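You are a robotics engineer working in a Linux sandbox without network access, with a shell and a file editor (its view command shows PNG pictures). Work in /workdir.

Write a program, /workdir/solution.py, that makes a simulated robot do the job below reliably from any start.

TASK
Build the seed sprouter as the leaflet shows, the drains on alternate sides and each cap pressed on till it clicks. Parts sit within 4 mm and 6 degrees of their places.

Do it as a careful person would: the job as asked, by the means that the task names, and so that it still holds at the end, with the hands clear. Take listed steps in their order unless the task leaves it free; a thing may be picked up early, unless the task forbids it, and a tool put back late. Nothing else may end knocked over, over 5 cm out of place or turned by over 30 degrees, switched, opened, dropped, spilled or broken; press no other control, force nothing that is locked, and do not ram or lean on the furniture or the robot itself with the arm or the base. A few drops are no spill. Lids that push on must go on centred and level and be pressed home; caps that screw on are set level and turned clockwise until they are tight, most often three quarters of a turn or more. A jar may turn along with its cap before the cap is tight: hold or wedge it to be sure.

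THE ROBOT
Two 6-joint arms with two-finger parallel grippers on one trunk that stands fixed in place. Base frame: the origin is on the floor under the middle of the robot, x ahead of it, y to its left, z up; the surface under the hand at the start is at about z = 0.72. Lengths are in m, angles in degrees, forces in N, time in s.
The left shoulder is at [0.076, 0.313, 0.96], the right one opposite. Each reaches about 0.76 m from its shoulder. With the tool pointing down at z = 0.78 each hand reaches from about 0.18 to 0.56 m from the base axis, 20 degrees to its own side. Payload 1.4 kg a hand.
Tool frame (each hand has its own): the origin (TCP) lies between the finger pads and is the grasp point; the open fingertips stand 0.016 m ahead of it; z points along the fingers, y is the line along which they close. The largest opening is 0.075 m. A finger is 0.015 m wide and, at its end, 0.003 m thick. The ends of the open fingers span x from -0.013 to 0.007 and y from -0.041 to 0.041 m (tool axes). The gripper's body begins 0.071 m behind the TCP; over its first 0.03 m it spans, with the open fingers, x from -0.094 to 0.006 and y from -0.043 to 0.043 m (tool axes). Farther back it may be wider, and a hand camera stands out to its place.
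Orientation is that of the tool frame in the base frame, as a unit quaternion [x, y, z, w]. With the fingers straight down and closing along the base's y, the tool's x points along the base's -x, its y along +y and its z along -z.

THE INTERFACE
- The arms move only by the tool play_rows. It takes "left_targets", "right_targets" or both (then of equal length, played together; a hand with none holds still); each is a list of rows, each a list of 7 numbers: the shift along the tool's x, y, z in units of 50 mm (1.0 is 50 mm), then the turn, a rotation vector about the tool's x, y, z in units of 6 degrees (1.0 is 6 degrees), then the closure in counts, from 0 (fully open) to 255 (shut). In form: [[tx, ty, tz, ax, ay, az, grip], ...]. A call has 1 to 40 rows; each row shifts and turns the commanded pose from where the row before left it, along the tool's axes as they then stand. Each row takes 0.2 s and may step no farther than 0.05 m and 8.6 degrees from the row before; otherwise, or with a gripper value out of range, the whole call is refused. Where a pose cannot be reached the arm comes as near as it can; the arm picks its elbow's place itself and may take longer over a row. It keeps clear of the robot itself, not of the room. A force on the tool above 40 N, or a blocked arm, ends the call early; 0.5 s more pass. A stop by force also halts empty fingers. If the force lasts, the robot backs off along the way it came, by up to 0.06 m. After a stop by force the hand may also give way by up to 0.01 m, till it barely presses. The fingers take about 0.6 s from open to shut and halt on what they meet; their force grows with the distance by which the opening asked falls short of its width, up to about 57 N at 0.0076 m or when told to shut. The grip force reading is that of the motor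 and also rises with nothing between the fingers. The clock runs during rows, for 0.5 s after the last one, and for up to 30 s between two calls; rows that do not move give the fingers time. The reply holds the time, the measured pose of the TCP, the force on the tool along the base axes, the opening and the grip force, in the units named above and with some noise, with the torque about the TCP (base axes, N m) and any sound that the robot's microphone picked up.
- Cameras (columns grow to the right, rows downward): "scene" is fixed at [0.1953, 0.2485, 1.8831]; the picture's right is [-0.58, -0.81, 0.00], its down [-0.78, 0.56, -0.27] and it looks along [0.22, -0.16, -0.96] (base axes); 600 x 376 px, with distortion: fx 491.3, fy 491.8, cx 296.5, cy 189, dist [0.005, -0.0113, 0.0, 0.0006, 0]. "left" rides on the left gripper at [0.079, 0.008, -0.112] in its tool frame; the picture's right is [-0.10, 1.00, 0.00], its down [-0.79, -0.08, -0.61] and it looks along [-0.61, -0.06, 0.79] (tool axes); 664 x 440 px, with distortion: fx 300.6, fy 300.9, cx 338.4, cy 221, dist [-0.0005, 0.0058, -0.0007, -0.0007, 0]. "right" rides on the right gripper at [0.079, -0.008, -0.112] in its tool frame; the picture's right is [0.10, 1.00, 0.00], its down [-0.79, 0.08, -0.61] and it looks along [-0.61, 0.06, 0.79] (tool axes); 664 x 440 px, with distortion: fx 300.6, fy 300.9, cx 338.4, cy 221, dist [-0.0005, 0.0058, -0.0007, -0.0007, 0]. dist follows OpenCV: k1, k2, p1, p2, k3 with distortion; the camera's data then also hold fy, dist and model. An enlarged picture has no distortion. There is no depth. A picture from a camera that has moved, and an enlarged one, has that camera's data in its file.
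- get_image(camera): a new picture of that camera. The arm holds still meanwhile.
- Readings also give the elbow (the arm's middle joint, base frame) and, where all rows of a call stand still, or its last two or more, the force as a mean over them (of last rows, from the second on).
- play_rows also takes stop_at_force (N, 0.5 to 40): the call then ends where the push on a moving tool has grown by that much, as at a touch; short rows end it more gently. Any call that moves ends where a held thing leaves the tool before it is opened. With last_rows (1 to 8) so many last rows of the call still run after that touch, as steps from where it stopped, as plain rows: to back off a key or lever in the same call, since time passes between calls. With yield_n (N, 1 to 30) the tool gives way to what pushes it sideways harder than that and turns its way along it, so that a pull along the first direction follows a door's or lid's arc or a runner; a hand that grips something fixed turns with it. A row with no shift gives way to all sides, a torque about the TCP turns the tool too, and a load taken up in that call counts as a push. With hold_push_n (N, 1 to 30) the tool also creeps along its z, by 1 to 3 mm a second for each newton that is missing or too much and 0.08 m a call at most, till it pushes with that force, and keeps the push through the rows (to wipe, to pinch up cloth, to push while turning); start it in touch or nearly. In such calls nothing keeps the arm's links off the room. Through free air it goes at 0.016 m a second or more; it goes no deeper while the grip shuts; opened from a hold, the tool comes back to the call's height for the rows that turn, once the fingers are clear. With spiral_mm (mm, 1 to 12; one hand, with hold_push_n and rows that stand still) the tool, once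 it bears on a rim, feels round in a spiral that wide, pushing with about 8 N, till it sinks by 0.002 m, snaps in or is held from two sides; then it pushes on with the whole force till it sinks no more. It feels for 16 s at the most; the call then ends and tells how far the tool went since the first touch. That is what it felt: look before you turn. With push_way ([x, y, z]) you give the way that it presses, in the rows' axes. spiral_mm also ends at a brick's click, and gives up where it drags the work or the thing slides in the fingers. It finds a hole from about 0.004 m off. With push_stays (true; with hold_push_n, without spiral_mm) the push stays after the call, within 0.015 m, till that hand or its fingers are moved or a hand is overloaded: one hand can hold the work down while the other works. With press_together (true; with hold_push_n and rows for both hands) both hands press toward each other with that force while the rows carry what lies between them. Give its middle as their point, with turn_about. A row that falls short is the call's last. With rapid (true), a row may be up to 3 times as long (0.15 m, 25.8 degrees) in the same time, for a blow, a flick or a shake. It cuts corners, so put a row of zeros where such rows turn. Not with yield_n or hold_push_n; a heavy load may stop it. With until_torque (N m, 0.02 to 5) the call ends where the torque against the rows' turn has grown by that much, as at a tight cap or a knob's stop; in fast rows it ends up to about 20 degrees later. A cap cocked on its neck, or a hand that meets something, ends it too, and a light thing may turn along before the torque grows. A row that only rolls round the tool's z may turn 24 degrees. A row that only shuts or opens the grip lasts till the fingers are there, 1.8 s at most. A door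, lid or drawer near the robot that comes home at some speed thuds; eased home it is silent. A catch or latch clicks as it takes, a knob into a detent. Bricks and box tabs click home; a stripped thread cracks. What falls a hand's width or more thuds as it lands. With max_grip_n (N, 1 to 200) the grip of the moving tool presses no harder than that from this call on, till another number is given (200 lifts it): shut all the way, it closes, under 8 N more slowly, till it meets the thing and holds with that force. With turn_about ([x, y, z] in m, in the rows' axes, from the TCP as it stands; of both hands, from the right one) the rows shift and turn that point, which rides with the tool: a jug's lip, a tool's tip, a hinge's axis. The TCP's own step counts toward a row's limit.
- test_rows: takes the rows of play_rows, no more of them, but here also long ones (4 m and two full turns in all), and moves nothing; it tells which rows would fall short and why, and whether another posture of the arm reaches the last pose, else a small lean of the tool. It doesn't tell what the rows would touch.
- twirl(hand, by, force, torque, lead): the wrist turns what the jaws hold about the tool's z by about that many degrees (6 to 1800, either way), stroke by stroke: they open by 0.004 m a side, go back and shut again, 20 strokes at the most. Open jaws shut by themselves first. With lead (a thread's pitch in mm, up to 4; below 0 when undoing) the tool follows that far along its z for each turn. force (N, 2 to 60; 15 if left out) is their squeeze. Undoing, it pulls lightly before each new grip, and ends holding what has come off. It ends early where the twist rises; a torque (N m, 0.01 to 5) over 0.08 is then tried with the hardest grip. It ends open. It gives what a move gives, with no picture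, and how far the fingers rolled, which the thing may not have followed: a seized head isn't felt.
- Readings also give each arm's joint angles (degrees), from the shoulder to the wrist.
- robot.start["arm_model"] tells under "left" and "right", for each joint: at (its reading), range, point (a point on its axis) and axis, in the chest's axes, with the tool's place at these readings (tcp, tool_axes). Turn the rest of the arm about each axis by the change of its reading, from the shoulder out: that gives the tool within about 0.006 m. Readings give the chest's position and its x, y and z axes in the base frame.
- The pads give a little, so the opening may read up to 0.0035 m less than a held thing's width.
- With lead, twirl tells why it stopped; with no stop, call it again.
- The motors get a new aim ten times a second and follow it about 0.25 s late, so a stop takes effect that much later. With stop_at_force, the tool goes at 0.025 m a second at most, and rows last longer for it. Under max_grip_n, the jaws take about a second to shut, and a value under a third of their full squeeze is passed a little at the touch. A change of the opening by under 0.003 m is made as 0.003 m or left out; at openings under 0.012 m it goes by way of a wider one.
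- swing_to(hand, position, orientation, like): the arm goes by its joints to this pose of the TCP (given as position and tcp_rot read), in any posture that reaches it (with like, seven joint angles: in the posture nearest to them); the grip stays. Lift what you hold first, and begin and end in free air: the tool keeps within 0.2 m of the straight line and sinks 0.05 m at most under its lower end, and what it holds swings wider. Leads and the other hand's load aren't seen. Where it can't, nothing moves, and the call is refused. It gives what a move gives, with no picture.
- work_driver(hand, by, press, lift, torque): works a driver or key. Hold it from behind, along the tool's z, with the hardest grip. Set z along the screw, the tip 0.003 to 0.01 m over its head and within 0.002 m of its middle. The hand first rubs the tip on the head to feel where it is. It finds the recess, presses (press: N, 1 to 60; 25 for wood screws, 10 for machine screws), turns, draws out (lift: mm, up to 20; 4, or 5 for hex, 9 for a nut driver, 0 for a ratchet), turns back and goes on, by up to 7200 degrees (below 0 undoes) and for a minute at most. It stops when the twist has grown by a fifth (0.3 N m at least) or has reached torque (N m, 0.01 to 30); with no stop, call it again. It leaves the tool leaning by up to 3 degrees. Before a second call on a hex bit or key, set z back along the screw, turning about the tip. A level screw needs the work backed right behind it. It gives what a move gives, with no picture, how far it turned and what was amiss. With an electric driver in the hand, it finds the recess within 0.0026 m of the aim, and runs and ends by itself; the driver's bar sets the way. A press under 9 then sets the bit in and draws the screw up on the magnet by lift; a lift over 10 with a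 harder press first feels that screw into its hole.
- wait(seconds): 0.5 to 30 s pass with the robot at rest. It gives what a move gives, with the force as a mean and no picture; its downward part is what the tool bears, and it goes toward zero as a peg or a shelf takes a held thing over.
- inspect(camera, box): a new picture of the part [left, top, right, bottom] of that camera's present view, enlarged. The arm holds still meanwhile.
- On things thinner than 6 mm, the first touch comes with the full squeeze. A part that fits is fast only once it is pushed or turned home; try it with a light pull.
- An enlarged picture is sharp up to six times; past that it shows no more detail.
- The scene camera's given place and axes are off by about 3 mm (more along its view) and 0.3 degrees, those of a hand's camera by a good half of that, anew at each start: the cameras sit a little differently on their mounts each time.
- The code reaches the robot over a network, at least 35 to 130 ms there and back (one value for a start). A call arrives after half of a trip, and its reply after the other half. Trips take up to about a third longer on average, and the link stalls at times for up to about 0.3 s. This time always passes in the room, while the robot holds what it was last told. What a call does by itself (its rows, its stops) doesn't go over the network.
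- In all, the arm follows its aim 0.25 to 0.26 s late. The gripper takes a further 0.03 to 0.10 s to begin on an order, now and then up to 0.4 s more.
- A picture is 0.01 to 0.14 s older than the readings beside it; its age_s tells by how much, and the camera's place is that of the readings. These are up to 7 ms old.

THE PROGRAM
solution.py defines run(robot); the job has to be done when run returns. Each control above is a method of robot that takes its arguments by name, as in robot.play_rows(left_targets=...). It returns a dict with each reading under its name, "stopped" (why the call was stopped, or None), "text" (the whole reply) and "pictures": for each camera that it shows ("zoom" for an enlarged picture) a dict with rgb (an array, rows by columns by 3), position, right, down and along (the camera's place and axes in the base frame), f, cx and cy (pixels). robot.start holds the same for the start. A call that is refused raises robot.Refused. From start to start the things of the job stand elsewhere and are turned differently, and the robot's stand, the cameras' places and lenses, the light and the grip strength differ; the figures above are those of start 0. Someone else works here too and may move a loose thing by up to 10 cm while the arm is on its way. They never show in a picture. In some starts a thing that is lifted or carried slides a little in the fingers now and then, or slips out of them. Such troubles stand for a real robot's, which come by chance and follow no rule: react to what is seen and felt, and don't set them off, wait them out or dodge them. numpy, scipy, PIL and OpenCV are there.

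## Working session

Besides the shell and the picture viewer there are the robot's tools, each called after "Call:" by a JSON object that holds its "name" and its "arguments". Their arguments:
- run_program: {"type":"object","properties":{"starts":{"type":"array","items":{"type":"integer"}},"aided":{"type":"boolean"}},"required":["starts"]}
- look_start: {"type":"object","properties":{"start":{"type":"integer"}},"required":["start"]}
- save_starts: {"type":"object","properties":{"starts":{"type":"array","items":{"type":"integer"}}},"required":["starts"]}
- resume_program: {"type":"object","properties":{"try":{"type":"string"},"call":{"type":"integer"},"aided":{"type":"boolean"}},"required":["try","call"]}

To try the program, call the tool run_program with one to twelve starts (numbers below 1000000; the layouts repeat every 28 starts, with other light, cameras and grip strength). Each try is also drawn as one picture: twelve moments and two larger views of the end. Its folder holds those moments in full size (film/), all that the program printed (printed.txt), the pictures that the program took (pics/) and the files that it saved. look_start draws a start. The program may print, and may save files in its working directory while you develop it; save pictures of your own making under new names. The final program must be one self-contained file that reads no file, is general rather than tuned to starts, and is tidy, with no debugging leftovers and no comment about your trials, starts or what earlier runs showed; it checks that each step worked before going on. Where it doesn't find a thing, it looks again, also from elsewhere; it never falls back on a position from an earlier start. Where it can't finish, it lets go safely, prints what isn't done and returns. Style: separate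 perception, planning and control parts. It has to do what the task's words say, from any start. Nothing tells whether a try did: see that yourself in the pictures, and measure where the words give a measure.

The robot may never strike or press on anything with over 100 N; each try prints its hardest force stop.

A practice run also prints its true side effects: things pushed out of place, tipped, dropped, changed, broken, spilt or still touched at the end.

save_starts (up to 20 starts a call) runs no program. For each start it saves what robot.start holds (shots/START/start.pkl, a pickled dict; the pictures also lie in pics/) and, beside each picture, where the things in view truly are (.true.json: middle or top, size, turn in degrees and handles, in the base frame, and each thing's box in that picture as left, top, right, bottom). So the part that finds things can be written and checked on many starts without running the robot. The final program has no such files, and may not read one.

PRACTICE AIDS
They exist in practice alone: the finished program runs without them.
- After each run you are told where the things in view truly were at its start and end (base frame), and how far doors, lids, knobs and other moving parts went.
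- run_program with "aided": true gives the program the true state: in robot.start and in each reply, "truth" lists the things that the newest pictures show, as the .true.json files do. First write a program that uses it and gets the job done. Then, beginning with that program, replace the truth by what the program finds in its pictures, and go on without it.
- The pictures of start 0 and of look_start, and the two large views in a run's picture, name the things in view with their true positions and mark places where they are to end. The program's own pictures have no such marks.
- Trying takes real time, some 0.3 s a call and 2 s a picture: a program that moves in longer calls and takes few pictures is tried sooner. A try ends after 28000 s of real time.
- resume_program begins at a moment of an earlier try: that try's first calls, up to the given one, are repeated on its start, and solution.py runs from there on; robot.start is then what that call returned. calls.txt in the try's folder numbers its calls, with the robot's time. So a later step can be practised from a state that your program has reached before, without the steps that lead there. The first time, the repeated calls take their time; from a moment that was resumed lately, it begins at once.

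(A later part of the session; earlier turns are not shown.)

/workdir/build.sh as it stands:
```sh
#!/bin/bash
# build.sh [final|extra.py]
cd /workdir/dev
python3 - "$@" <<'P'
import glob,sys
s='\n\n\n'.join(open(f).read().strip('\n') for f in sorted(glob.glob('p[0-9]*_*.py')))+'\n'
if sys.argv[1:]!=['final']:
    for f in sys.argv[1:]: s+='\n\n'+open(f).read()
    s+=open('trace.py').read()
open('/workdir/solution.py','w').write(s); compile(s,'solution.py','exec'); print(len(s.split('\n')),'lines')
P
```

```bash
cd /workdir && ./build.sh final && cmp solution.py tmp/final_034.py && sed -n 1,45p solution.py && grep -nE "open\(|pickle|truth|log\(|trace|os\.|TODO|debug" solution.py; grep -nE "^\s*#" solution.py | cut -c1-150 | grep -v "====" ; grep -n "print(" solution.py; grep -n "def top" -A3 solution.py | head -20
```

```text
2746 lines
"""Builds the seed sprouter: dish, three seed trays, water tray, lid, dividers and caps.

The file has four parts. Geometry holds the parts' and the gripper's measures. Perception finds
the parts in pictures and fits their edges. Planning chooses grasps and paths. Control moves the
arms, checks each step and runs the job.
"""
import collections
import copy
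import functools
import itertools
import math

import cv2
import numpy as np
from scipy.linalg import block_diag
from scipy.spatial import ConvexHull, cKDTree
from scipy.spatial.transform import Rotation

# ======================================================================================
# Geometry
# ======================================================================================

MM = 0.001
DEG = math.pi / 180
TABLE = 0.72
FAR = 80 * MM
HANDS = ("left", "right")
UP = np.array([0.0, 0.0, 1.0])


def rot(vector):
    return cv2.Rodrigues(np.array(vector, float))[0]


def rotvec(matrix):
    return Rotation.from_matrix(matrix).as_rotvec()


def rot_z(angle):
    c, s = math.cos(angle), math.sin(angle)
    return np.array([[c, -s, 0.0], [s, c, 0.0], [0.0, 0.0, 1.0]])


def rot_y(angle):
    c, s = math.cos(angle), math.sin(angle)
744:        return 0.25 * stride * np.log(self.likeness(steps, width, stride).max(2) + 0.25) @ self.worth[::stride]
20:# Geometry
185:# Kinds of edges: those that nearly always show, fainter ones, and the grooves round a tray's drain.
253:# A tray's measures (mm): half widths, the heights of its foot, floor and rim, and its drain's way off the middle.
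384:# A divider's frame in that of the flat one, for either long edge as its top.
391:# The robot's own stand: its beam, its mast and the head on that.
415:# A finger's sections in the tool frame: z, the least and the greatest x, and its thickness (mm).
417:# The gripper's body as boxes (mm) with their frames in the tool frame: slide, motor, stalk and camera.
554:# Perception
558:# Each colour's range of hue (degrees), saturation and value.
815:# The corners of the area that is searched for parts.
915:# The level rectangles that parts are known by: height, half sizes (mm), least share of their colour, and the parts.
1002:# What stands tall round the parts: its shape, its stance over a spot, and the ranges of x and y that are searched.
1552:# Planning
1556:# Plans that cost more than this are not tried.
1558:# Leans and rolls at which the shut fingertips bear on a level face with their rubber, or hook over a cap's far edge.
1561:# Grasps that cost this much hold by the very tips, and serve only to bring a part nearer or to turn it up.
1563:# Tilts (degrees) at which a toppled cap may be set down. From the first three it rights itself.
2050:# Control
2174:# Poses to look from: swing toward the arm's own side, distance from its axis, height and lean.
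2586:# The leaflet's steps: the part, and for a tray the side of its drain (degrees from straight ahead).
2213:            print(mishap)
2720:                print(mishap)
2737:                print("Not done:", ", ".join(shape.name for shape, _ in LEAFLET[index:]))
2740:            print("The sprouter is built.")
97:def toppled(frame):
98-    return tilt_of(frame) > 45 * DEG
99-
100-
--
2610:    def top(self):
2611-        """The part that the next one goes on."""
2612-        if not self.stack and not self.world.loose(DISH):
2613-            raise Mishap("the dish is not found")
```

Call:
{"name": "run_program", "arguments": {"starts": [26,27,112,116,118,149,124,97,126,128,101,130]}}

```text
start 26: the program ran to its end; ended at 839 s after 689 calls; force stops 0; side effects: none; picture: runs/036_start26/film.png
truly, at the start (base frame, m): green seed tray middle [0.297, 0.331, 0.741], turned 86.0 degrees; white tray divider middle [0.393, -0.152, 0.739], turned -99.0 degrees; green seed tray middle [0.422, 0.48, 0.741], turned -90.0 degrees; white tray divider middle [0.387, -0.191, 0.739], turned -99.0 degrees; green seed tray middle [0.263, 0.577, 0.741], turned 173.0 degrees; white tray divider middle [0.38, -0.231, 0.739], turned -99.0 degrees; blue water tray middle [0.414, -0.025, 0.741], turned -88.0 degrees; sprouter lid middle [0.602, -0.186, 0.74], turned -72.0 degrees; red siphon cap middle [0.639, 0.536, 0.73], turned -57.0 degrees; red siphon cap middle [0.562, 0.316, 0.73], turned -78.0 degrees; red siphon cap middle [0.543, 0.433, 0.73], turned -171.0 degrees; red siphon cap middle [0.431, 0.351, 0.73], turned 33.0 degrees; yellow vent cap middle [0.601, 0.464, 0.728], turned 171.0 degrees; white drip dish middle [0.422, 0.15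, 0.743], turned -90.0 degrees; divider holder middle [0.387, -0.191, 0.728], turned -99.0 degrees; froth sieve middle [0.397, -0.35, 0.734], turned -90.0 degrees
truly, at the end (base frame, m): green seed tray middle [0.423, 0.15, 0.815], turned 90.0 degrees; white tray divider middle [0.423, 0.15, 0.781], turned -90.0 degrees; green seed tray middle [0.422, 0.151, 0.78], turned -90.0 degrees; white tray divider middle [0.424, 0.149, 0.816], turned -90.0 degrees; green seed tray middle [0.424, 0.15, 0.85], turned -90.0 degrees; white tray divider middle [0.425, 0.151, 0.851], turned -90.0 degrees; blue water tray middle [0.424, 0.151, 0.885], turned 90.0 degrees; sprouter lid middle [0.423, 0.15, 0.919], turned 0.0 degrees; yellow vent cap middle [0.423, 0.15, 0.938], turned 141.0 degrees; froth sieve middle [0.397, -0.35, 0.734], turned -90.0 degrees; juicer lid middle [0.422, -0.482, 0.768], turned 90.0 degrees; divider holder middle [0.387, -0.19, 0.728], turned -99.0 degrees; feed hopper middle [0.517, -0.35, 0.741], turned -90.0 degrees; white drip dish middle [0.422, 0.15, 0.743], turned -90.0 degrees; grey pulp cup middle [0.402, -0.615, 0.767], turned -90.0 degrees; juicer bowl middle [0.583, -0.532, 0.751], turned -90.0 degrees
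The sprouter is built.

start 27: the program ran to its end; ended at 732 s after 619 calls; force stops 0; side effects: none; picture: runs/036_start27/film.png
truly, at the start (base frame, m): green seed tray middle [0.3, 0.271, 0.741], turned -19.0 degrees; white tray divider middle [0.316, -0.163, 0.739], turned -86.0 degrees; green seed tray middle [0.316, 0.486, 0.741], turned 21.0 degrees; white tray divider middle [0.319, -0.203, 0.739], turned -86.0 degrees; green seed tray middle [0.515, 0.59, 0.741], turned -159.0 degrees; white tray divider middle [0.322, -0.242, 0.739], turned -86.0 degrees; blue water tray middle [0.254, -0.017, 0.741], turned -165.0 degrees; sprouter lid middle [0.593, 0.01, 0.74], turned -174.0 degrees; red siphon cap middle [0.533, 0.385, 0.73], turned -70.0 degrees; red siphon cap middle [0.585, 0.223, 0.73], turned -178.0 degrees; red siphon cap middle [0.546, 0.24, 0.73], turned 109.0 degrees; red siphon cap middle [0.532, 0.446, 0.73], turned -169.0 degrees; yellow vent cap middle [0.624, 0.34, 0.728], turned 176.0 degrees; divider holder middle [0.319, -0.203, 0.728], turned -86.0 degrees; white drip dish middle [0.422, 0.1, 0.743], turned -90.0 degrees
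truly, at the end (base frame, m): green seed tray middle [0.423, 0.098, 0.85], turned -90.0 degrees; white tray divider middle [0.422, 0.099, 0.781], turned 90.0 degrees; green seed tray middle [0.422, 0.099, 0.78], turned -90.0 degrees; white tray divider middle [0.423, 0.098, 0.851], turned -90.0 degrees; green seed tray middle [0.423, 0.099, 0.815], turned 90.0 degrees; white tray divider middle [0.423, 0.099, 0.816], turned -90.0 degrees; blue water tray middle [0.424, 0.099, 0.885], turned 90.0 degrees; sprouter lid middle [0.423, 0.1, 0.919], turned 180.0 degrees; red siphon cap middle [0.424, 0.132, 0.885], turned -163.0 degrees; red siphon cap middle [0.423, 0.132, 0.815], turned 64.0 degrees; yellow vent cap middle [0.423, 0.1, 0.938], turned 146.0 degrees; froth sieve middle [0.397, -0.4, 0.734], turned -90.0 degrees; divider holder middle [0.319, -0.203, 0.728], turned -86.0 degrees; juicer lid middle [0.422, -0.532, 0.768], turned 90.0 degrees; feed hopper middle [0.517, -0.4, 0.741], turned -90.0 degrees; white drip dish middle [0.422, 0.1, 0.743], turned -90.0 degrees
The sprouter is built.

start 112: the program ran to its end; ended at 876 s after 747 calls; force stops 0; side effects: none; picture: runs/036_start112/film.png
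truly, at the start (base frame, m): green seed tray middle [0.468, 0.275, 0.741], turned -12.0 degrees; white tray divider middle [0.423, -0.263, 0.739], turned -109.0 degrees; green seed tray middle [0.606, 0.548, 0.741], turned 59.0 degrees; white tray divider middle [0.41, -0.301, 0.739], turned -109.0 degrees; green seed tray middle [0.262, 0.524, 0.741], turned 140.0 degrees; white tray divider middle [0.397, -0.339, 0.739], turned -109.0 degrees; blue water tray middle [0.39, -0.117, 0.741], turned -80.0 degrees; sprouter lid middle [0.588, -0.196, 0.74], turned -88.0 degrees; red siphon cap middle [0.305, 0.185, 0.73], turned 46.0 degrees; red siphon cap middle [0.559, 0.149, 0.73], turned 59.0 degrees; red siphon cap middle [0.49, 0.438, 0.73], turned 102.0 degrees; red siphon cap middle [0.558, 0.054, 0.73], turned -55.0 degrees; yellow vent cap middle [0.6, 0.27, 0.728], turned 163.0 degrees; white drip dish middle [0.422, 0.05, 0.743], turned -90.0 degrees; divider holder middle [0.41, -0.301, 0.728], turned -109.0 degrees
truly, at the end (base frame, m): green seed tray middle [0.422, 0.05, 0.78], turned -90.0 degrees; green seed tray middle [0.423, 0.049, 0.85], turned -90.0 degrees; green seed tray middle [0.423, 0.05, 0.815], turned 90.0 degrees; blue water tray middle [0.423, 0.049, 0.885], turned 90.0 degrees; sprouter lid middle [0.423, 0.05, 0.919], turned -90.0 degrees; red siphon cap middle [0.423, 0.082, 0.885], turned -40.0 degrees; yellow vent cap middle [0.423, 0.05, 0.938], turned 133.0 degrees; divider holder middle [0.41, -0.301, 0.728], turned -109.0 degrees; froth sieve middle [0.397, -0.45, 0.734], turned -90.0 degrees; feed hopper middle [0.517, -0.45, 0.741], turned -90.0 degrees; juicer lid middle [0.422, -0.582, 0.768], turned 90.0 degrees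; white drip dish middle [0.422, 0.05, 0.743], turned -90.0 degrees
the lid is not where it was
The sprouter is built.

start 116: the program ran to its end; ended at 779 s after 677 calls; force stops 0; side effects: none; picture: runs/036_start116/film.png
truly, at the start (base frame, m): green seed tray middle [0.254, 0.091, 0.741], turned 12.0 degrees; white tray divider middle [0.33, -0.352, 0.739], turned -121.0 degrees; green seed tray middle [0.358, 0.318, 0.741], turned -96.0 degrees; white tray divider middle [0.31, -0.386, 0.739], turned -121.0 degrees; green seed tray middle [0.415, 0.487, 0.741], turned -72.0 degrees; white tray divider middle [0.289, -0.421, 0.739], turned -121.0 degrees; blue water tray middle [0.422, -0.215, 0.741], turned -90.0 degrees; sprouter lid middle [0.603, -0.191, 0.74], turned 91.0 degrees; red siphon cap middle [0.489, 0.262, 0.73], turned 176.0 degrees; red siphon cap middle [0.568, 0.167, 0.73], turned -39.0 degrees; red siphon cap middle [0.425, 0.056, 0.73], turned -55.0 degrees; red siphon cap middle [0.487, 0.154, 0.73], turned -40.0 degrees; yellow vent cap middle [0.586, 0.055, 0.728], turned 91.0 degrees; white drip dish middle [0.422, -0.05, 0.743], turned -90.0 degrees; divider holder middle [0.31, -0.386, 0.728], turned -121.0 degrees
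truly, at the end (base frame, m): green seed tray middle [0.423, -0.049, 0.815], turned 90.0 degrees; white tray divider middle [0.424, -0.049, 0.781], turned -90.0 degrees; green seed tray middle [0.423, -0.049, 0.78], turned -90.0 degrees; white tray divider middle [0.424, -0.049, 0.816], turned -90.0 degrees; green seed tray middle [0.423, -0.048, 0.85], turned -90.0 degrees; white tray divider middle [0.423, -0.048, 0.851], turned -90.0 degrees; blue water tray middle [0.422, -0.048, 0.885], turned 90.0 degrees; sprouter lid middle [0.423, -0.048, 0.919], turned 90.0 degrees; red siphon cap middle [0.423, -0.081, 0.85], turned -99.0 degrees; red siphon cap middle [0.422, -0.015, 0.885], turned 50.0 degrees; red siphon cap middle [0.423, -0.082, 0.78], turned -70.0 degrees; yellow vent cap middle [0.423, -0.048, 0.938], turned 76.0 degrees; divider holder middle [0.31, -0.387, 0.728], turned -121.0 degrees; froth sieve middle [0.397, -0.55, 0.734], turned -90.0 degrees; feed hopper middle [0.517, -0.55, 0.741], turned -90.0 degrees; white drip dish middle [0.422, -0.05, 0.743], turned -90.0 degrees
The sprouter is built.

start 118: the program ran to its end; ended at 962 s after 762 calls; force stops 0; side effects: none; picture: runs/036_start118/film.png
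truly, at the start (base frame, m): green seed tray middle [0.251, 0.119, 0.741], turned -122.0 degrees; white tray divider middle [0.492, -0.269, 0.739], turned -63.0 degrees; green seed tray middle [0.435, 0.336, 0.741], turned 47.0 degrees; white tray divider middle [0.51, -0.305, 0.739], turned -63.0 degrees; green seed tray middle [0.403, 0.521, 0.741], turned -7.0 degrees; white tray divider middle [0.529, -0.34, 0.739], turned -63.0 degrees; blue water tray middle [0.415, -0.146, 0.741], turned -90.0 degrees; sprouter lid middle [0.582, -0.03, 0.74], turned -10.0 degrees; red siphon cap middle [0.571, 0.588, 0.73], turned 136.0 degrees; red siphon cap middle [0.712, 0.334, 0.73], turned -105.0 degrees; red siphon cap middle [0.538, 0.076, 0.73], turned 176.0 degrees; red siphon cap middle [0.554, 0.477, 0.73], turned 85.0 degrees; yellow vent cap middle [0.55, 0.188, 0.728], turned 119.0 degrees; white drip dish middle [0.422, 0.0, 0.743], turned -90.0 degrees; divider holder middle [0.51, -0.305, 0.728], turned -63.0 degrees; froth sieve middle [0.397, -0.5, 0.734], turned -90.0 degrees
truly, at the end (base frame, m): green seed tray middle [0.424, 0.001, 0.815], turned 90.0 degrees; green seed tray middle [0.423, 0.0, 0.78], turned -90.0 degrees; green seed tray middle [0.425, 0.001, 0.85], turned -90.0 degrees; blue water tray middle [0.424, 0.0, 0.885], turned 90.0 degrees; sprouter lid middle [0.423, 0.001, 0.919], turned 0.0 degrees; red siphon cap middle [0.424, 0.033, 0.885], turned 91.0 degrees; red siphon cap middle [0.425, -0.032, 0.85], turned -141.0 degrees; red siphon cap middle [0.423, -0.033, 0.78], turned 56.0 degrees; yellow vent cap middle [0.423, 0.001, 0.938], turned 104.0 degrees; froth sieve middle [0.397, -0.5, 0.734], turned -90.0 degrees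; divider holder middle [0.51, -0.304, 0.728], turned -62.0 degrees; feed hopper middle [0.517, -0.5, 0.741], turned -90.0 degrees; juicer lid middle [0.422, -0.632, 0.768], turned 90.0 degrees; white drip dish middle [0.422, 0.0, 0.743], turned -90.0 degrees
the seed tray is not where it was
The sprouter is built.

start 149: the program ran to its end; ended at 821 s after 661 calls; force stops 0; side effects: none; picture: runs/036_start149/film.png
truly, at the start (base frame, m): green seed tray middle [0.529, 0.133, 0.741], turned -90.0 degrees; white tray divider middle [0.408, -0.363, 0.739], turned -71.0 degrees; green seed tray middle [0.531, 0.32, 0.741], turned -10.0 degrees; white tray divider middle [0.421, -0.401, 0.739], turned -71.0 degrees; green seed tray middle [0.231, 0.406, 0.741], turned -29.0 degrees; white tray divider middle [0.433, -0.439, 0.739], turned -71.0 degrees; blue water tray middle [0.377, -0.213, 0.741], turned -107.0 degrees; sprouter lid middle [0.599, -0.37, 0.74], turned -105.0 degrees; red siphon cap middle [0.493, 0.477, 0.73], turned -55.0 degrees; red siphon cap middle [0.301, 0.179, 0.73], turned -60.0 degrees; red siphon cap middle [0.622, -0.024, 0.73], turned 25.0 degrees; red siphon cap middle [0.399, 0.235, 0.73], turned -108.0 degrees; yellow vent cap middle [0.654, 0.389, 0.728], turned -83.0 degrees; white drip dish middle [0.422, -0.05, 0.743], turned -90.0 degrees; divider holder middle [0.421, -0.401, 0.728], turned -71.0 degrees
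truly, at the end (base frame, m): green seed tray middle [0.423, -0.05, 0.78], turned -90.0 degrees; white tray divider middle [0.424, -0.049, 0.781], turned -90.0 degrees; green seed tray middle [0.424, -0.049, 0.815], turned 90.0 degrees; white tray divider middle [0.423, -0.049, 0.816], turned -90.0 degrees; green seed tray middle [0.425, -0.049, 0.85], turned -90.0 degrees; white tray divider middle [0.425, -0.048, 0.851], turned -90.0 degrees; blue water tray middle [0.425, -0.049, 0.885], turned 90.0 degrees; sprouter lid middle [0.424, -0.048, 0.919], turned -90.0 degrees; red siphon cap middle [0.425, -0.016, 0.885], turned 85.0 degrees; yellow vent cap middle [0.424, -0.048, 0.938], turned -158.0 degrees; divider holder middle [0.421, -0.402, 0.728], turned -72.0 degrees; froth sieve middle [0.397, -0.55, 0.734], turned -90.0 degrees; feed hopper middle [0.517, -0.55, 0.741], turned -90.0 degrees; white drip dish middle [0.422, -0.05, 0.743], turned -90.0 degrees; juicer lid middle [0.422, -0.682, 0.768], turned 90.0 degrees
The sprouter is built.

start 124: the program ran to its end; ended at 917 s after 785 calls; force stops 0; side effects: none; picture: runs/036_start124/film.png
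truly, at the start (base frame, m): green seed tray middle [0.461, 0.266, 0.741], turned -81.0 degrees; white tray divider middle [0.44, -0.178, 0.739], turned -82.0 degrees; green seed tray middle [0.529, 0.44, 0.741], turned 80.0 degrees; white tray divider middle [0.446, -0.218, 0.739], turned -82.0 degrees; green seed tray middle [0.532, 0.61, 0.741], turned -103.0 degrees; white tray divider middle [0.451, -0.257, 0.739], turned -82.0 degrees; blue water tray middle [0.446, -0.063, 0.741], turned -91.0 degrees; sprouter lid middle [0.644, -0.1, 0.74], turned -86.0 degrees; red siphon cap middle [0.654, 0.461, 0.73], turned -38.0 degrees; red siphon cap middle [0.621, 0.329, 0.73], turned -91.0 degrees; red siphon cap middle [0.699, 0.488, 0.73], turned -77.0 degrees; red siphon cap middle [0.641, 0.536, 0.73], turned 177.0 degrees; yellow vent cap middle [0.248, 0.523, 0.728], turned 169.0 degrees; white drip dish middle [0.472, 0.1, 0.743], turned -90.0 degrees; divider holder middle [0.446, -0.218, 0.728], turned -82.0 degrees
truly, at the end (base frame, m): green seed tray middle [0.473, 0.1, 0.78], turned -90.0 degrees; green seed tray middle [0.474, 0.1, 0.815], turned 90.0 degrees; green seed tray middle [0.475, 0.101, 0.85], turned -90.0 degrees; blue water tray middle [0.474, 0.101, 0.885], turned 90.0 degrees; sprouter lid middle [0.474, 0.1, 0.919], turned -90.0 degrees; red siphon cap middle [0.474, 0.133, 0.815], turned -37.0 degrees; red siphon cap middle [0.473, 0.067, 0.78], turned -122.0 degrees; red siphon cap middle [0.474, 0.134, 0.885], turned -77.0 degrees; yellow vent cap middle [0.474, 0.1, 0.938], turned 49.0 degrees; froth sieve middle [0.447, -0.4, 0.734], turned -90.0 degrees; divider holder middle [0.446, -0.219, 0.728], turned -82.0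 degrees; juicer lid middle [0.472, -0.532, 0.768], turned 90.0 degrees; feed hopper middle [0.567, -0.4, 0.741], turned -90.0 degrees; white drip dish middle [0.473, 0.1, 0.743], turned -90.0 degrees; grey pulp cup middle [0.452, -0.665, 0.767], turned -90.0 degrees
the siphon cap is not where it was
The sprouter is built.

start 97: the program ran to its end; ended at 877 s after 740 calls; force stops 0; side effects: none; picture: runs/036_start97/film.png
truly, at the start (base frame, m): green seed tray middle [0.708, 0.043, 0.741], turned 170.0 degrees; white tray divider middle [0.399, -0.26, 0.739], turned -67.0 degrees; green seed tray middle [0.339, 0.292, 0.741], turned 133.0 degrees; white tray divider middle [0.414, -0.297, 0.739], turned -67.0 degrees; green seed tray middle [0.362, 0.499, 0.741], turned 135.0 degrees; white tray divider middle [0.43, -0.334, 0.739], turned -67.0 degrees; blue water tray middle [0.464, -0.11, 0.741], turned -13.0 degrees; sprouter lid middle [0.651, -0.155, 0.74], turned 110.0 degrees; red siphon cap middle [0.577, 0.409, 0.73], turned 56.0 degrees; red siphon cap middle [0.649, 0.44, 0.73], turned -22.0 degrees; red siphon cap middle [0.476, 0.155, 0.73], turned 64.0 degrees; red siphon cap middle [0.581, 0.287, 0.73], turned -150.0 degrees; yellow vent cap middle [0.557, 0.211, 0.728], turned 79.0 degrees; white drip dish middle [0.522, 0.05, 0.743], turned -90.0 degrees; divider holder middle [0.414, -0.297, 0.728], turned -67.0 degrees
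truly, at the end (base frame, m): green seed tray middle [0.523, 0.049, 0.78], turned -90.0 degrees; white tray divider middle [0.524, 0.05, 0.781], turned -90.0 degrees; green seed tray middle [0.524, 0.049, 0.815], turned 90.0 degrees; white tray divider middle [0.524, 0.049, 0.816], turned -90.0 degrees; green seed tray middle [0.525, 0.05, 0.85], turned -90.0 degrees; white tray divider middle [0.524, 0.05, 0.851], turned -90.0 degrees; blue water tray middle [0.525, 0.05, 0.885], turned 90.0 degrees; sprouter lid middle [0.525, 0.051, 0.919], turned 90.0 degrees; red siphon cap middle [0.525, 0.083, 0.885], turned 155.0 degrees; yellow vent cap middle [0.525, 0.051, 0.938], turned 63.0 degrees; divider holder middle [0.415, -0.297, 0.728], turned -67.0 degrees; froth sieve middle [0.497, -0.45, 0.734], turned -90.0 degrees; juicer lid middle [0.522, -0.582, 0.768], turned 90.0 degrees; feed hopper middle [0.617, -0.45, 0.741], turned -90.0 degrees
The sprouter is built.

start 126: the program ran to its end; ended at 931 s after 745 calls; force stops 0; side effects: none; picture: runs/036_start126/film.png
truly, at the start (base frame, m): green seed tray middle [0.506, 0.264, 0.741], turned -177.0 degrees; white tray divider middle [0.474, -0.17, 0.739], turned -118.0 degrees; green seed tray middle [0.41, 0.423, 0.741], turned -93.0 degrees; white tray divider middle [0.455, -0.206, 0.739], turned -118.0 degrees; green seed tray middle [0.431, 0.593, 0.741], turned -156.0 degrees; white tray divider middle [0.437, -0.241, 0.739], turned -118.0 degrees; blue water tray middle [0.462, -0.05, 0.741], turned -88.0 degrees; sprouter lid middle [0.663, -0.212, 0.74], turned -93.0 degrees; red siphon cap middle [0.561, 0.414, 0.73], turned 18.0 degrees; red siphon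 cap middle [0.625, 0.142, 0.73], turned 38.0 degrees; red siphon cap middle [0.519, 0.376, 0.73], turned -61.0 degrees; red siphon cap middle [0.734, 0.375, 0.73], turned 171.0 degrees; yellow vent cap middle [0.328, 0.162, 0.728], turned -6.0 degrees; white drip dish middle [0.472, 0.1, 0.743], turned -90.0 degrees; divider holder middle [0.455, -0.206, 0.728], turned -118.0 degrees; froth sieve middle [0.447, -0.4, 0.734], turned -90.0 degrees
truly, at the end (base frame, m): green seed tray middle [0.474, 0.101, 0.85], turned -90.0 degrees; white tray divider middle [0.475, 0.1, 0.816], turned -90.0 degrees; green seed tray middle [0.474, 0.1, 0.78], turned -90.0 degrees; white tray divider middle [0.475, 0.1, 0.851], turned -90.0 degrees; green seed tray middle [0.474, 0.1, 0.815], turned 90.0 degrees; white tray divider middle [0.474, 0.1, 0.781], turned -90.0 degrees; blue water tray middle [0.474, 0.1, 0.885], turned 90.0 degrees; sprouter lid middle [0.473, 0.1, 0.919], turned -90.0 degrees; red siphon cap middle [0.474, 0.068, 0.85], turned 69.0 degrees; yellow vent cap middle [0.473, 0.1, 0.938], turned 8.0 degrees; froth sieve middle [0.447, -0.4, 0.734], turned -90.0 degrees; divider holder middle [0.456, -0.205, 0.728], turned -118.0 degrees; juicer lid middle [0.472, -0.532, 0.768], turned 90.0 degrees; feed hopper middle [0.567, -0.4, 0.741], turned -90.0 degrees; white drip dish middle [0.473, 0.1, 0.743], turned -90.0 degrees; grey pulp cup middle [0.452, -0.665, 0.767], turned -90.0 degrees
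The sprouter is built.

start 128: the program ran to its end; ended at 878 s after 732 calls; force stops 0; side effects: none; picture: runs/036_start128/film.png
truly, at the start (base frame, m): green seed tray middle [0.392, 0.11, 0.741], turned -102.0 degrees; white tray divider middle [0.389, -0.342, 0.739], turned -75.0 degrees; green seed tray middle [0.466, 0.299, 0.741], turned -91.0 degrees; white tray divider middle [0.399, -0.381, 0.739], turned -75.0 degrees; green seed tray middle [0.422, 0.445, 0.741], turned -90.0 degrees; white tray divider middle [0.409, -0.419, 0.739], turned -75.0 degrees; blue water tray middle [0.429, -0.217, 0.741], turned 104.0 degrees; sprouter lid middle [0.572, -0.414, 0.74], turned -6.0 degrees; red siphon cap middle [0.54, 0.393, 0.73], turned -76.0 degrees; red siphon cap middle [0.639, 0.205, 0.73], turned 142.0 degrees; red siphon cap middle [0.518, 0.519, 0.73], turned -88.0 degrees; red siphon cap middle [0.554, -0.126, 0.73], turned 131.0 degrees; yellow vent cap middle [0.618, 0.372, 0.728], turned 25.0 degrees; white drip dish middle [0.422, -0.05, 0.743], turned -90.0 degrees; divider holder middle [0.399, -0.381, 0.728], turned -75.0 degrees; sprouter leaflet middle [0.741, -0.046, 0.853], turned -84.0 degrees
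truly, at the end (base frame, m): green seed tray middle [0.423, -0.051, 0.78], turned -90.0 degrees; green seed tray middle [0.425, -0.052, 0.85], turned -90.0 degrees; green seed tray middle [0.424, -0.052, 0.815], turned 90.0 degrees; blue water tray middle [0.424, -0.052, 0.885], turned 90.0 degrees; sprouter lid middle [0.423, -0.051, 0.919], turned 0.0 degrees; red siphon cap middle [0.423, -0.084, 0.78], turned -151.0 degrees; red siphon cap middle [0.425, -0.085, 0.85], turned 114.0 degrees; red siphon cap middle [0.424, -0.019, 0.815], turned 116.0 degrees; yellow vent cap middle [0.423, -0.051, 0.938], turned -33.0 degrees; divider holder middle [0.399, -0.381, 0.728], turned -75.0 degrees; froth sieve middle [0.397, -0.55, 0.734], turned -90.0 degrees; feed hopper middle [0.517, -0.55, 0.741], turned -90.0 degrees; white drip dish middle [0.423, -0.05, 0.743], turned -90.0 degrees; juicer lid middle [0.422, -0.682, 0.768], turned 90.0 degrees
the left arm was stopped: stopped in row 8 (left hand): the held thing left the tool; the commanded pose is now the measured one
The sprouter is built.

start 101: the program ran to its end; ended at 767 s after 673 calls; force stops 0; side effects: none; picture: runs/036_start101/film.png
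truly, at the start (base frame, m): green seed tray middle [0.557, 0.269, 0.741], turned 3.0 degrees; white tray divider middle [0.368, -0.129, 0.739], turned -89.0 degrees; green seed tray middle [0.671, 0.487, 0.741], turned -11.0 degrees; white tray divider middle [0.368, -0.169, 0.739], turned -89.0 degrees; green seed tray middle [0.494, 0.596, 0.741], turned 88.0 degrees; white tray divider middle [0.369, -0.209, 0.739], turned -89.0 degrees; blue water tray middle [0.283, 0.009, 0.741], turned -146.0 degrees; sprouter lid middle [0.564, -0.23, 0.74], turned -107.0 degrees; red siphon cap middle [0.368, 0.397, 0.73], turned 30.0 degrees; red siphon cap middle [0.561, 0.455, 0.73], turned -155.0 degrees; red siphon cap middle [0.665, 0.611, 0.73], turned -159.0 degrees; red siphon cap middle [0.605, 0.025, 0.73], turned 115.0 degrees; yellow vent cap middle [0.559, 0.39, 0.728], turned 10.0 degrees; divider holder middle [0.368, -0.169, 0.728], turned -89.0 degrees; white drip dish middle [0.472, 0.1, 0.743], turned -90.0 degrees
truly, at the end (base frame, m): green seed tray middle [0.473, 0.099, 0.78], turned -90.0 degrees; green seed tray middle [0.474, 0.1, 0.85], turned -90.0 degrees; white tray divider middle [0.475, 0.1, 0.851], turned -90.0 degrees; green seed tray middle [0.474, 0.099, 0.815], turned 90.0 degrees; blue water tray middle [0.473, 0.1, 0.885], turned 90.0 degrees; sprouter lid middle [0.473, 0.1, 0.919], turned -90.0 degrees; red siphon cap middle [0.474, 0.067, 0.85], turned 96.0 degrees; yellow vent cap middle [0.473, 0.1, 0.938], turned -37.0 degrees; froth sieve middle [0.447, -0.4, 0.734], turned -90.0 degrees; divider holder middle [0.369, -0.169, 0.728], turned -89.0 degrees; juicer lid middle [0.472, -0.532, 0.768], turned 90.0 degrees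; feed hopper middle [0.567, -0.4, 0.741], turned -90.0 degrees; white drip dish middle [0.472, 0.1, 0.743], turned -90.0 degrees; grey pulp cup middle [0.452, -0.665, 0.767], turned -90.0 degrees
The sprouter is built.

start 130: the program ran to its end; ended at 788 s after 644 calls; force stops 0; side effects: none; picture: runs/036_start130/film.png
truly, at the start (base frame, m): green seed tray middle [0.647, 0.407, 0.741], turned 101.0 degrees; white tray divider middle [0.427, -0.242, 0.739], turned -93.0 degrees; green seed tray middle [0.336, 0.321, 0.741], turned 171.0 degrees; white tray divider middle [0.425, -0.282, 0.739], turned -93.0 degrees; green seed tray middle [0.572, 0.585, 0.741], turned 0.0 degrees; white tray divider middle [0.423, -0.321, 0.739], turned -93.0 degrees; blue water tray middle [0.431, -0.127, 0.741], turned -91.0 degrees; sprouter lid middle [0.59, 0.06, 0.74], turned -171.0 degrees; red siphon cap middle [0.446, 0.431, 0.73], turned 147.0 degrees; red siphon cap middle [0.409, 0.519, 0.73], turned 46.0 degrees; red siphon cap middle [0.6, 0.235, 0.73], turned 151.0 degrees; red siphon cap middle [0.266, 0.454, 0.73], turned -144.0 degrees; yellow vent cap middle [0.251, 0.157, 0.728], turned 40.0 degrees; froth sieve middle [0.397, -0.45, 0.734], turned -90.0 degrees; juicer lid middle [0.422, -0.582, 0.768], turned 90.0 degrees; feed hopper middle [0.517, -0.45, 0.741], turned -90.0 degrees
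truly, at the end (base frame, m): green seed tray middle [0.422, 0.05, 0.815], turned 89.0 degrees; green seed tray middle [0.422, 0.05, 0.78], turned -90.0 degrees; green seed tray middle [0.422, 0.05, 0.85], turned -91.0 degrees; blue water tray middle [0.423, 0.05, 0.885], turned 89.0 degrees; sprouter lid middle [0.423, 0.05, 0.919], turned 179.0 degrees; red siphon cap middle [0.423, 0.083, 0.885], turned 88.0 degrees; yellow vent cap middle [0.423, 0.05, 0.938], turned 69.0 degrees; froth sieve middle [0.397, -0.45, 0.734], turned -90.0 degrees; divider holder middle [0.425, -0.281, 0.728], turned -94.0 degrees; feed hopper middle [0.517, -0.45, 0.741], turned -90.0 degrees; juicer lid middle [0.422, -0.582, 0.768], turned 90.0 degrees; white drip dish middle [0.422, 0.05, 0.743], turned -90.0 degrees
the siphon cap is not where it was
The sprouter is built.
```

```bash
cd /workdir && cmp solution.py tmp/final_034.py && echo same; ls runs/036_start128 runs/036_start128/film; cat runs/036_start128/printed.txt; sed -n 1,3p runs/036_start128/calls.txt; grep -v "s play_rows$\|s inspect$\|s get_image$" runs/036_start128/calls.txt | head; cat dev/s11.py
```

```text
same
runs/036_start128:
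calls.txt
film
film.png
pics
printed.txt
solution.py

runs/036_start128/film:
00_0s.png
01_31s.png
02_66s.png
03_103s.png
04_144s.png
05_209s.png
06_266s.png
07_372s.png
08_516s.png
09_641s.png
10_752s.png
11_878s.png
the left arm was stopped: stopped in row 8 (left hand): the held thing left the tool; the commanded pose is now the measured one
The sprouter is built.
1 1.6 s play_rows
2 3.4 s play_rows
3 4.9 s play_rows
from s7 import *
L=layouts(); ims=[]; cams=[]
for run in sys.argv[1:]:
    lay=int(run.split('start')[1])%28
    fs=sorted(glob.glob(f'/workdir/runs/{run}/film/*.png'))
    if lay not in L or len(fs)<2: continue
    F,dish=L[lay]; p=load(run,0) if False else None
    d=json.load(open(f'/workdir/runs/{run}/pics/000_scene.json')); d['rgb']=cv2.imread(f'/workdir/runs/{run}/pics/000_scene.png')[:,:,::-1].copy(); p=Picture(d,'scene'); cams.append(p.eye[1]-dish[1])
    a,b=(cv2.resize(cv2.imread(f),(p.width,p.height)) for f in (fs[0],fs[-1]))
    m=np.zeros(a.shape[:2],np.uint8); cv2.fillConvexPoly(m,p.project(apply(F,[(0,-.2,0),(0,.2,0),(.15,.2,.26),(.15,-.2,.26)])).astype(np.int32),1)
    m&=(a.max(2)>70)&(b.max(2)>70)
    diff=(np.abs(a.astype(int)-b).max(2)>25)[m>0].mean() if m.sum()>100 else -1
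    if diff>0.12: print(run,lay,'%.2f'%diff,end='; '); ims.append(label(cv2.resize(np.hstack([a,b]),(520,163)),run))
print(len(sys.argv)-1,'runs; scene cam y max',max(cams)); ims and montage(ims[:24],'/workdir/tmp/a.png',3)
```

View /workdir/runs/036_start128/film.png

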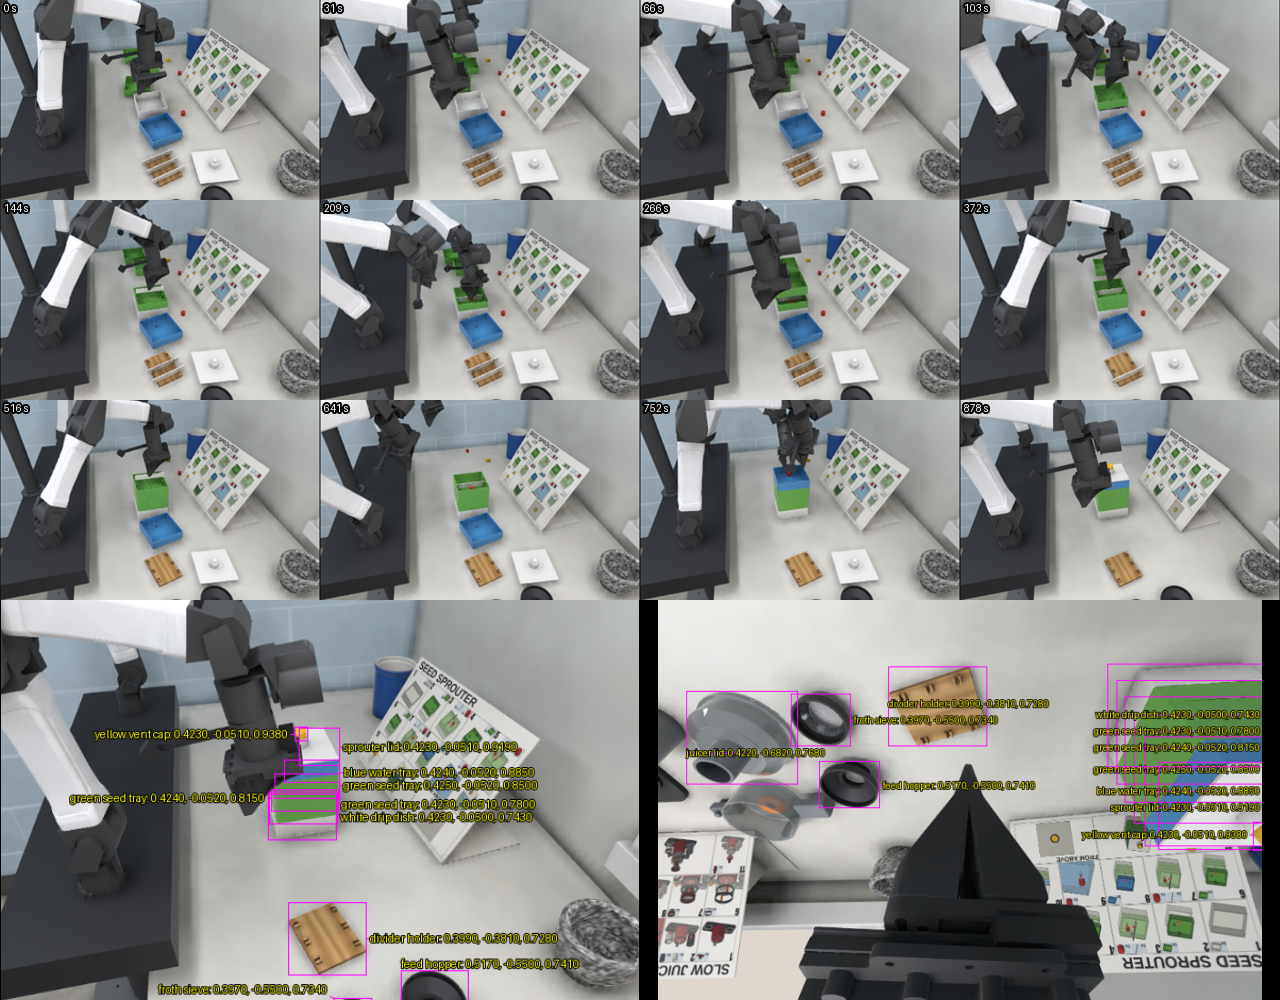

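View /workdir/runs/036_start26/film.png

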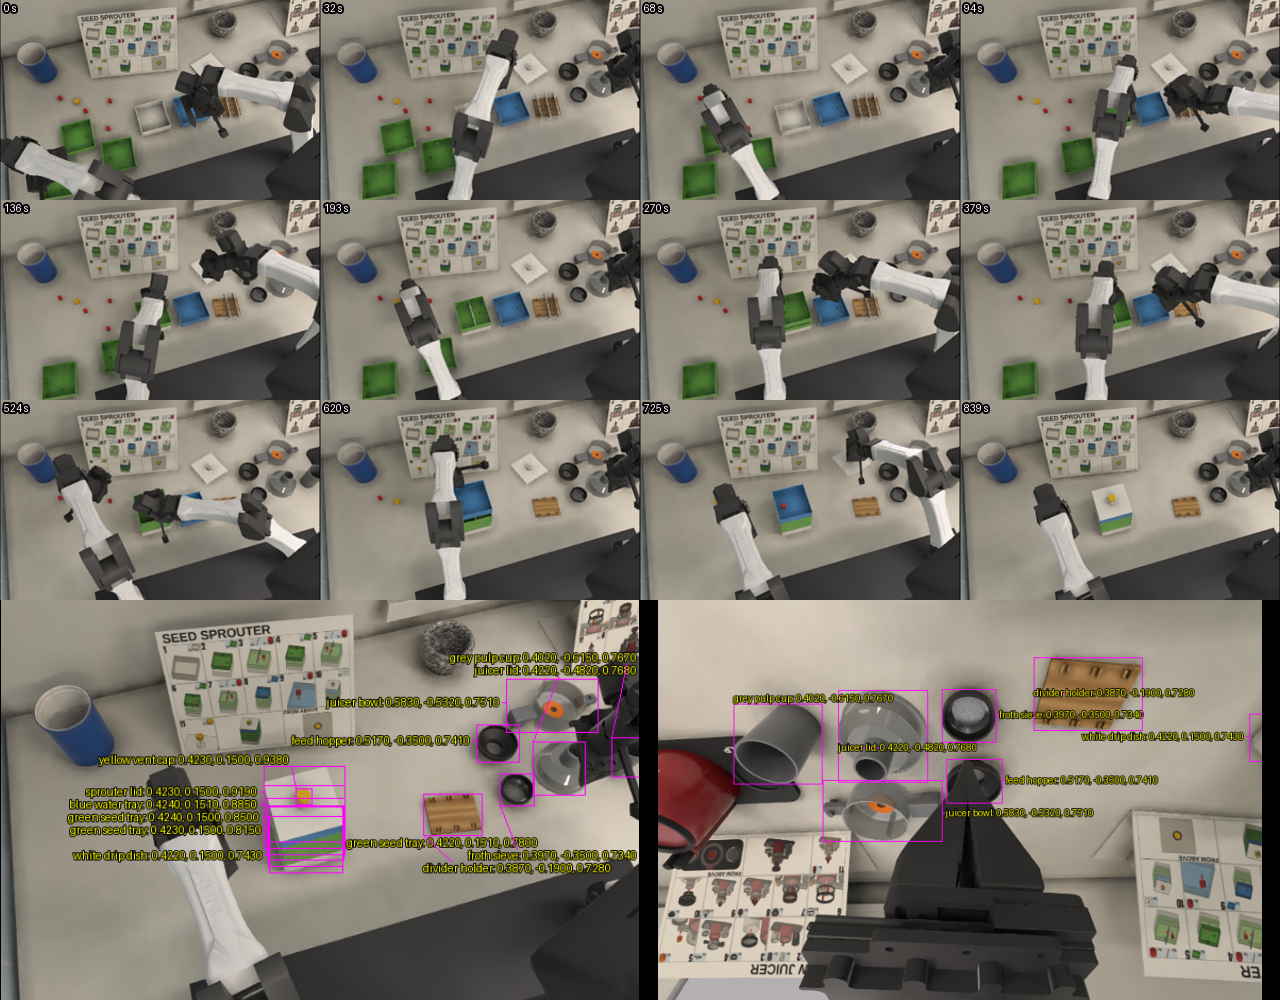

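```bash
cd /workdir && python3 - <<'P'
import cv2,glob,numpy as np
rows=[]
for s in (26,27,112,116,118,149,124,97,126,128,101,130):
    fs=sorted(glob.glob(f'runs/036_start{s}/film/*.png'))
    im=np.hstack([cv2.resize(cv2.imread(f),(420,263),interpolation=cv2.INTER_AREA) for f in (fs[0],fs[-1])])
    cv2.putText(im,str(s),(4,20),0,0.7,(0,255,255),2); rows.append(im)
cv2.imwrite('tmp/ends036.png',np.vstack([np.hstack(rows[i:i+2]) for i in range(0,12,2)]))
P
python3 - <<'P'
import re
L=[l.split() for l in open('/workdir/runs/036_start128/calls.txt')]
print([(l[0],l[1]) for l in L if l[-1]=='get_image' and float(l[1])>60])
P
ls runs/036_start128/pics | grep -v zoom | grep png | tr '\n' ' '
```

```text
[('80', '75.7')]
000_left.png 000_right.png 000_scene.png 006_scene.png 010_left.png 018_left.png 030_left.png 033_left.png 035_left.png 040_left.png 045_right.png 049_right.png 053_right.png 057_right.png 066_left.png 070_right.png 074_scene.png 091_left.png 
```

View /workdir/tmp/ends036.png

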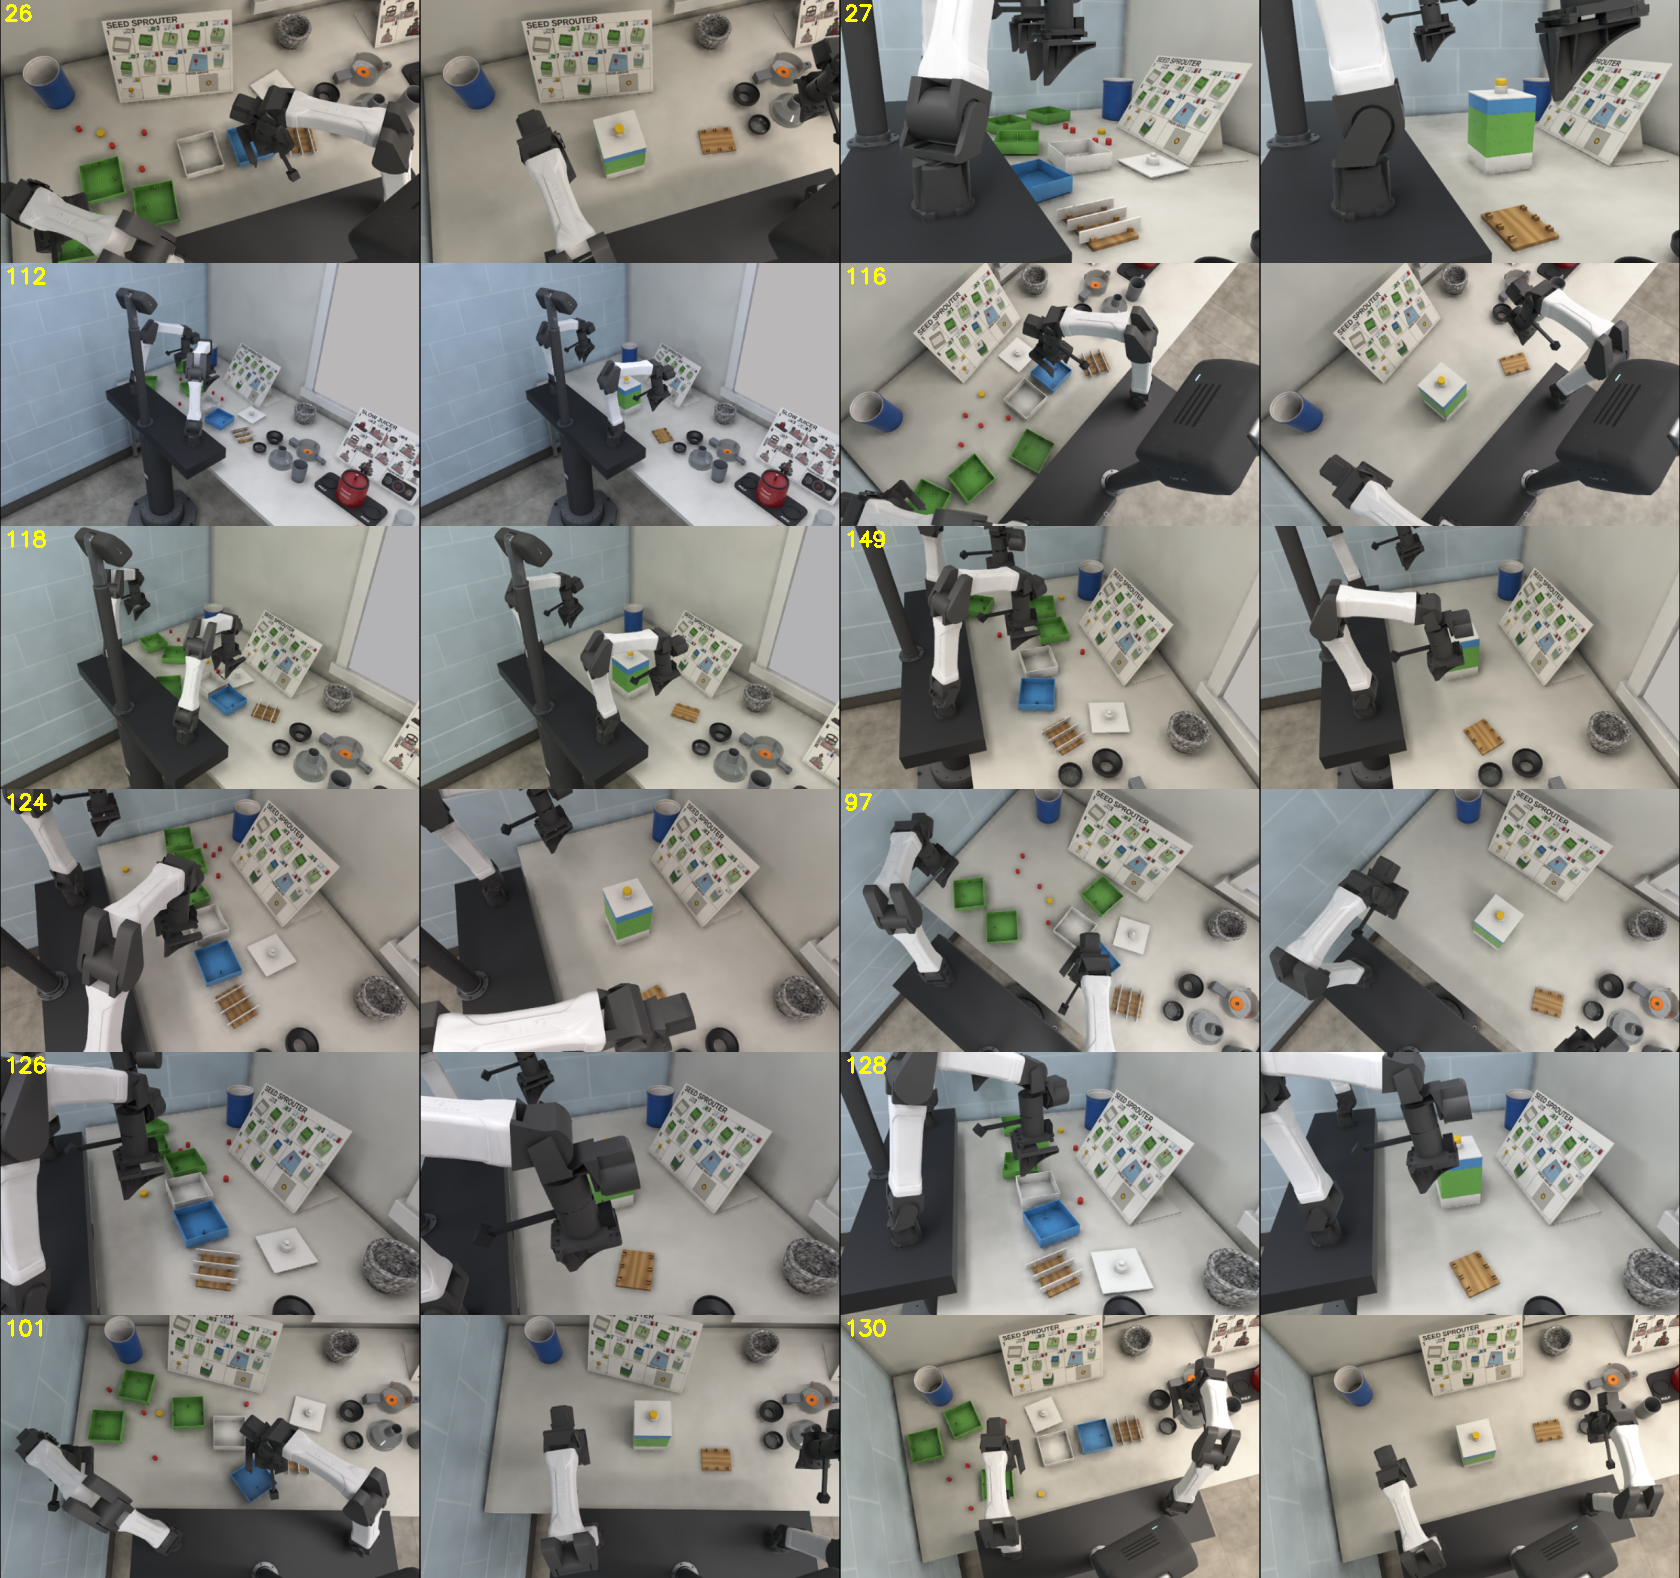

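```bash
cd /workdir && sed -n '68,90p' runs/036_start128/calls.txt | tr '\n' ';'; python3 - <<'P'
import cv2,glob,numpy as np,os
fs=[f for f in sorted(glob.glob('runs/036_start128/pics/*.png')) if 86<=int(os.path.basename(f)[:3])<=97][:12]
ims=[]
for f in fs:
    im=cv2.resize(cv2.imread(f),(400,265),interpolation=cv2.INTER_AREA); cv2.putText(im,os.path.basename(f)[:-4],(4,20),0,0.6,(0,255,255),2); ims.append(im)
ims+=[np.zeros_like(ims[0])]*(-len(ims)%4)
cv2.imwrite('tmp/slip128.png',np.vstack([np.hstack(ims[i:i+4]) for i in range(0,len(ims),4)]))
P
cmp solution.py runs/036_start128/solution.py && echo "solution.py is the tested file"
```

```text
68 66.2 s play_rows;69 66.3 s inspect;70 66.6 s inspect;71 67.1 s inspect;72 69.2 s play_rows;73 69.4 s inspect;74 71.6 s play_rows;75 71.7 s inspect;76 73.1 s play_rows;77 75.2 s play_rows;78 75.3 s inspect;79 75.5 s inspect;80 75.7 s get_image;81 77.2 s inspect;82 79.9 s play_rows;83 80.1 s inspect;84 80.4 s inspect;85 80.6 s inspect;86 82.7 s play_rows;87 82.9 s inspect;88 85.1 s play_rows;89 85.2 s inspect;90 86.6 s play_rows;solution.py is the tested file
```

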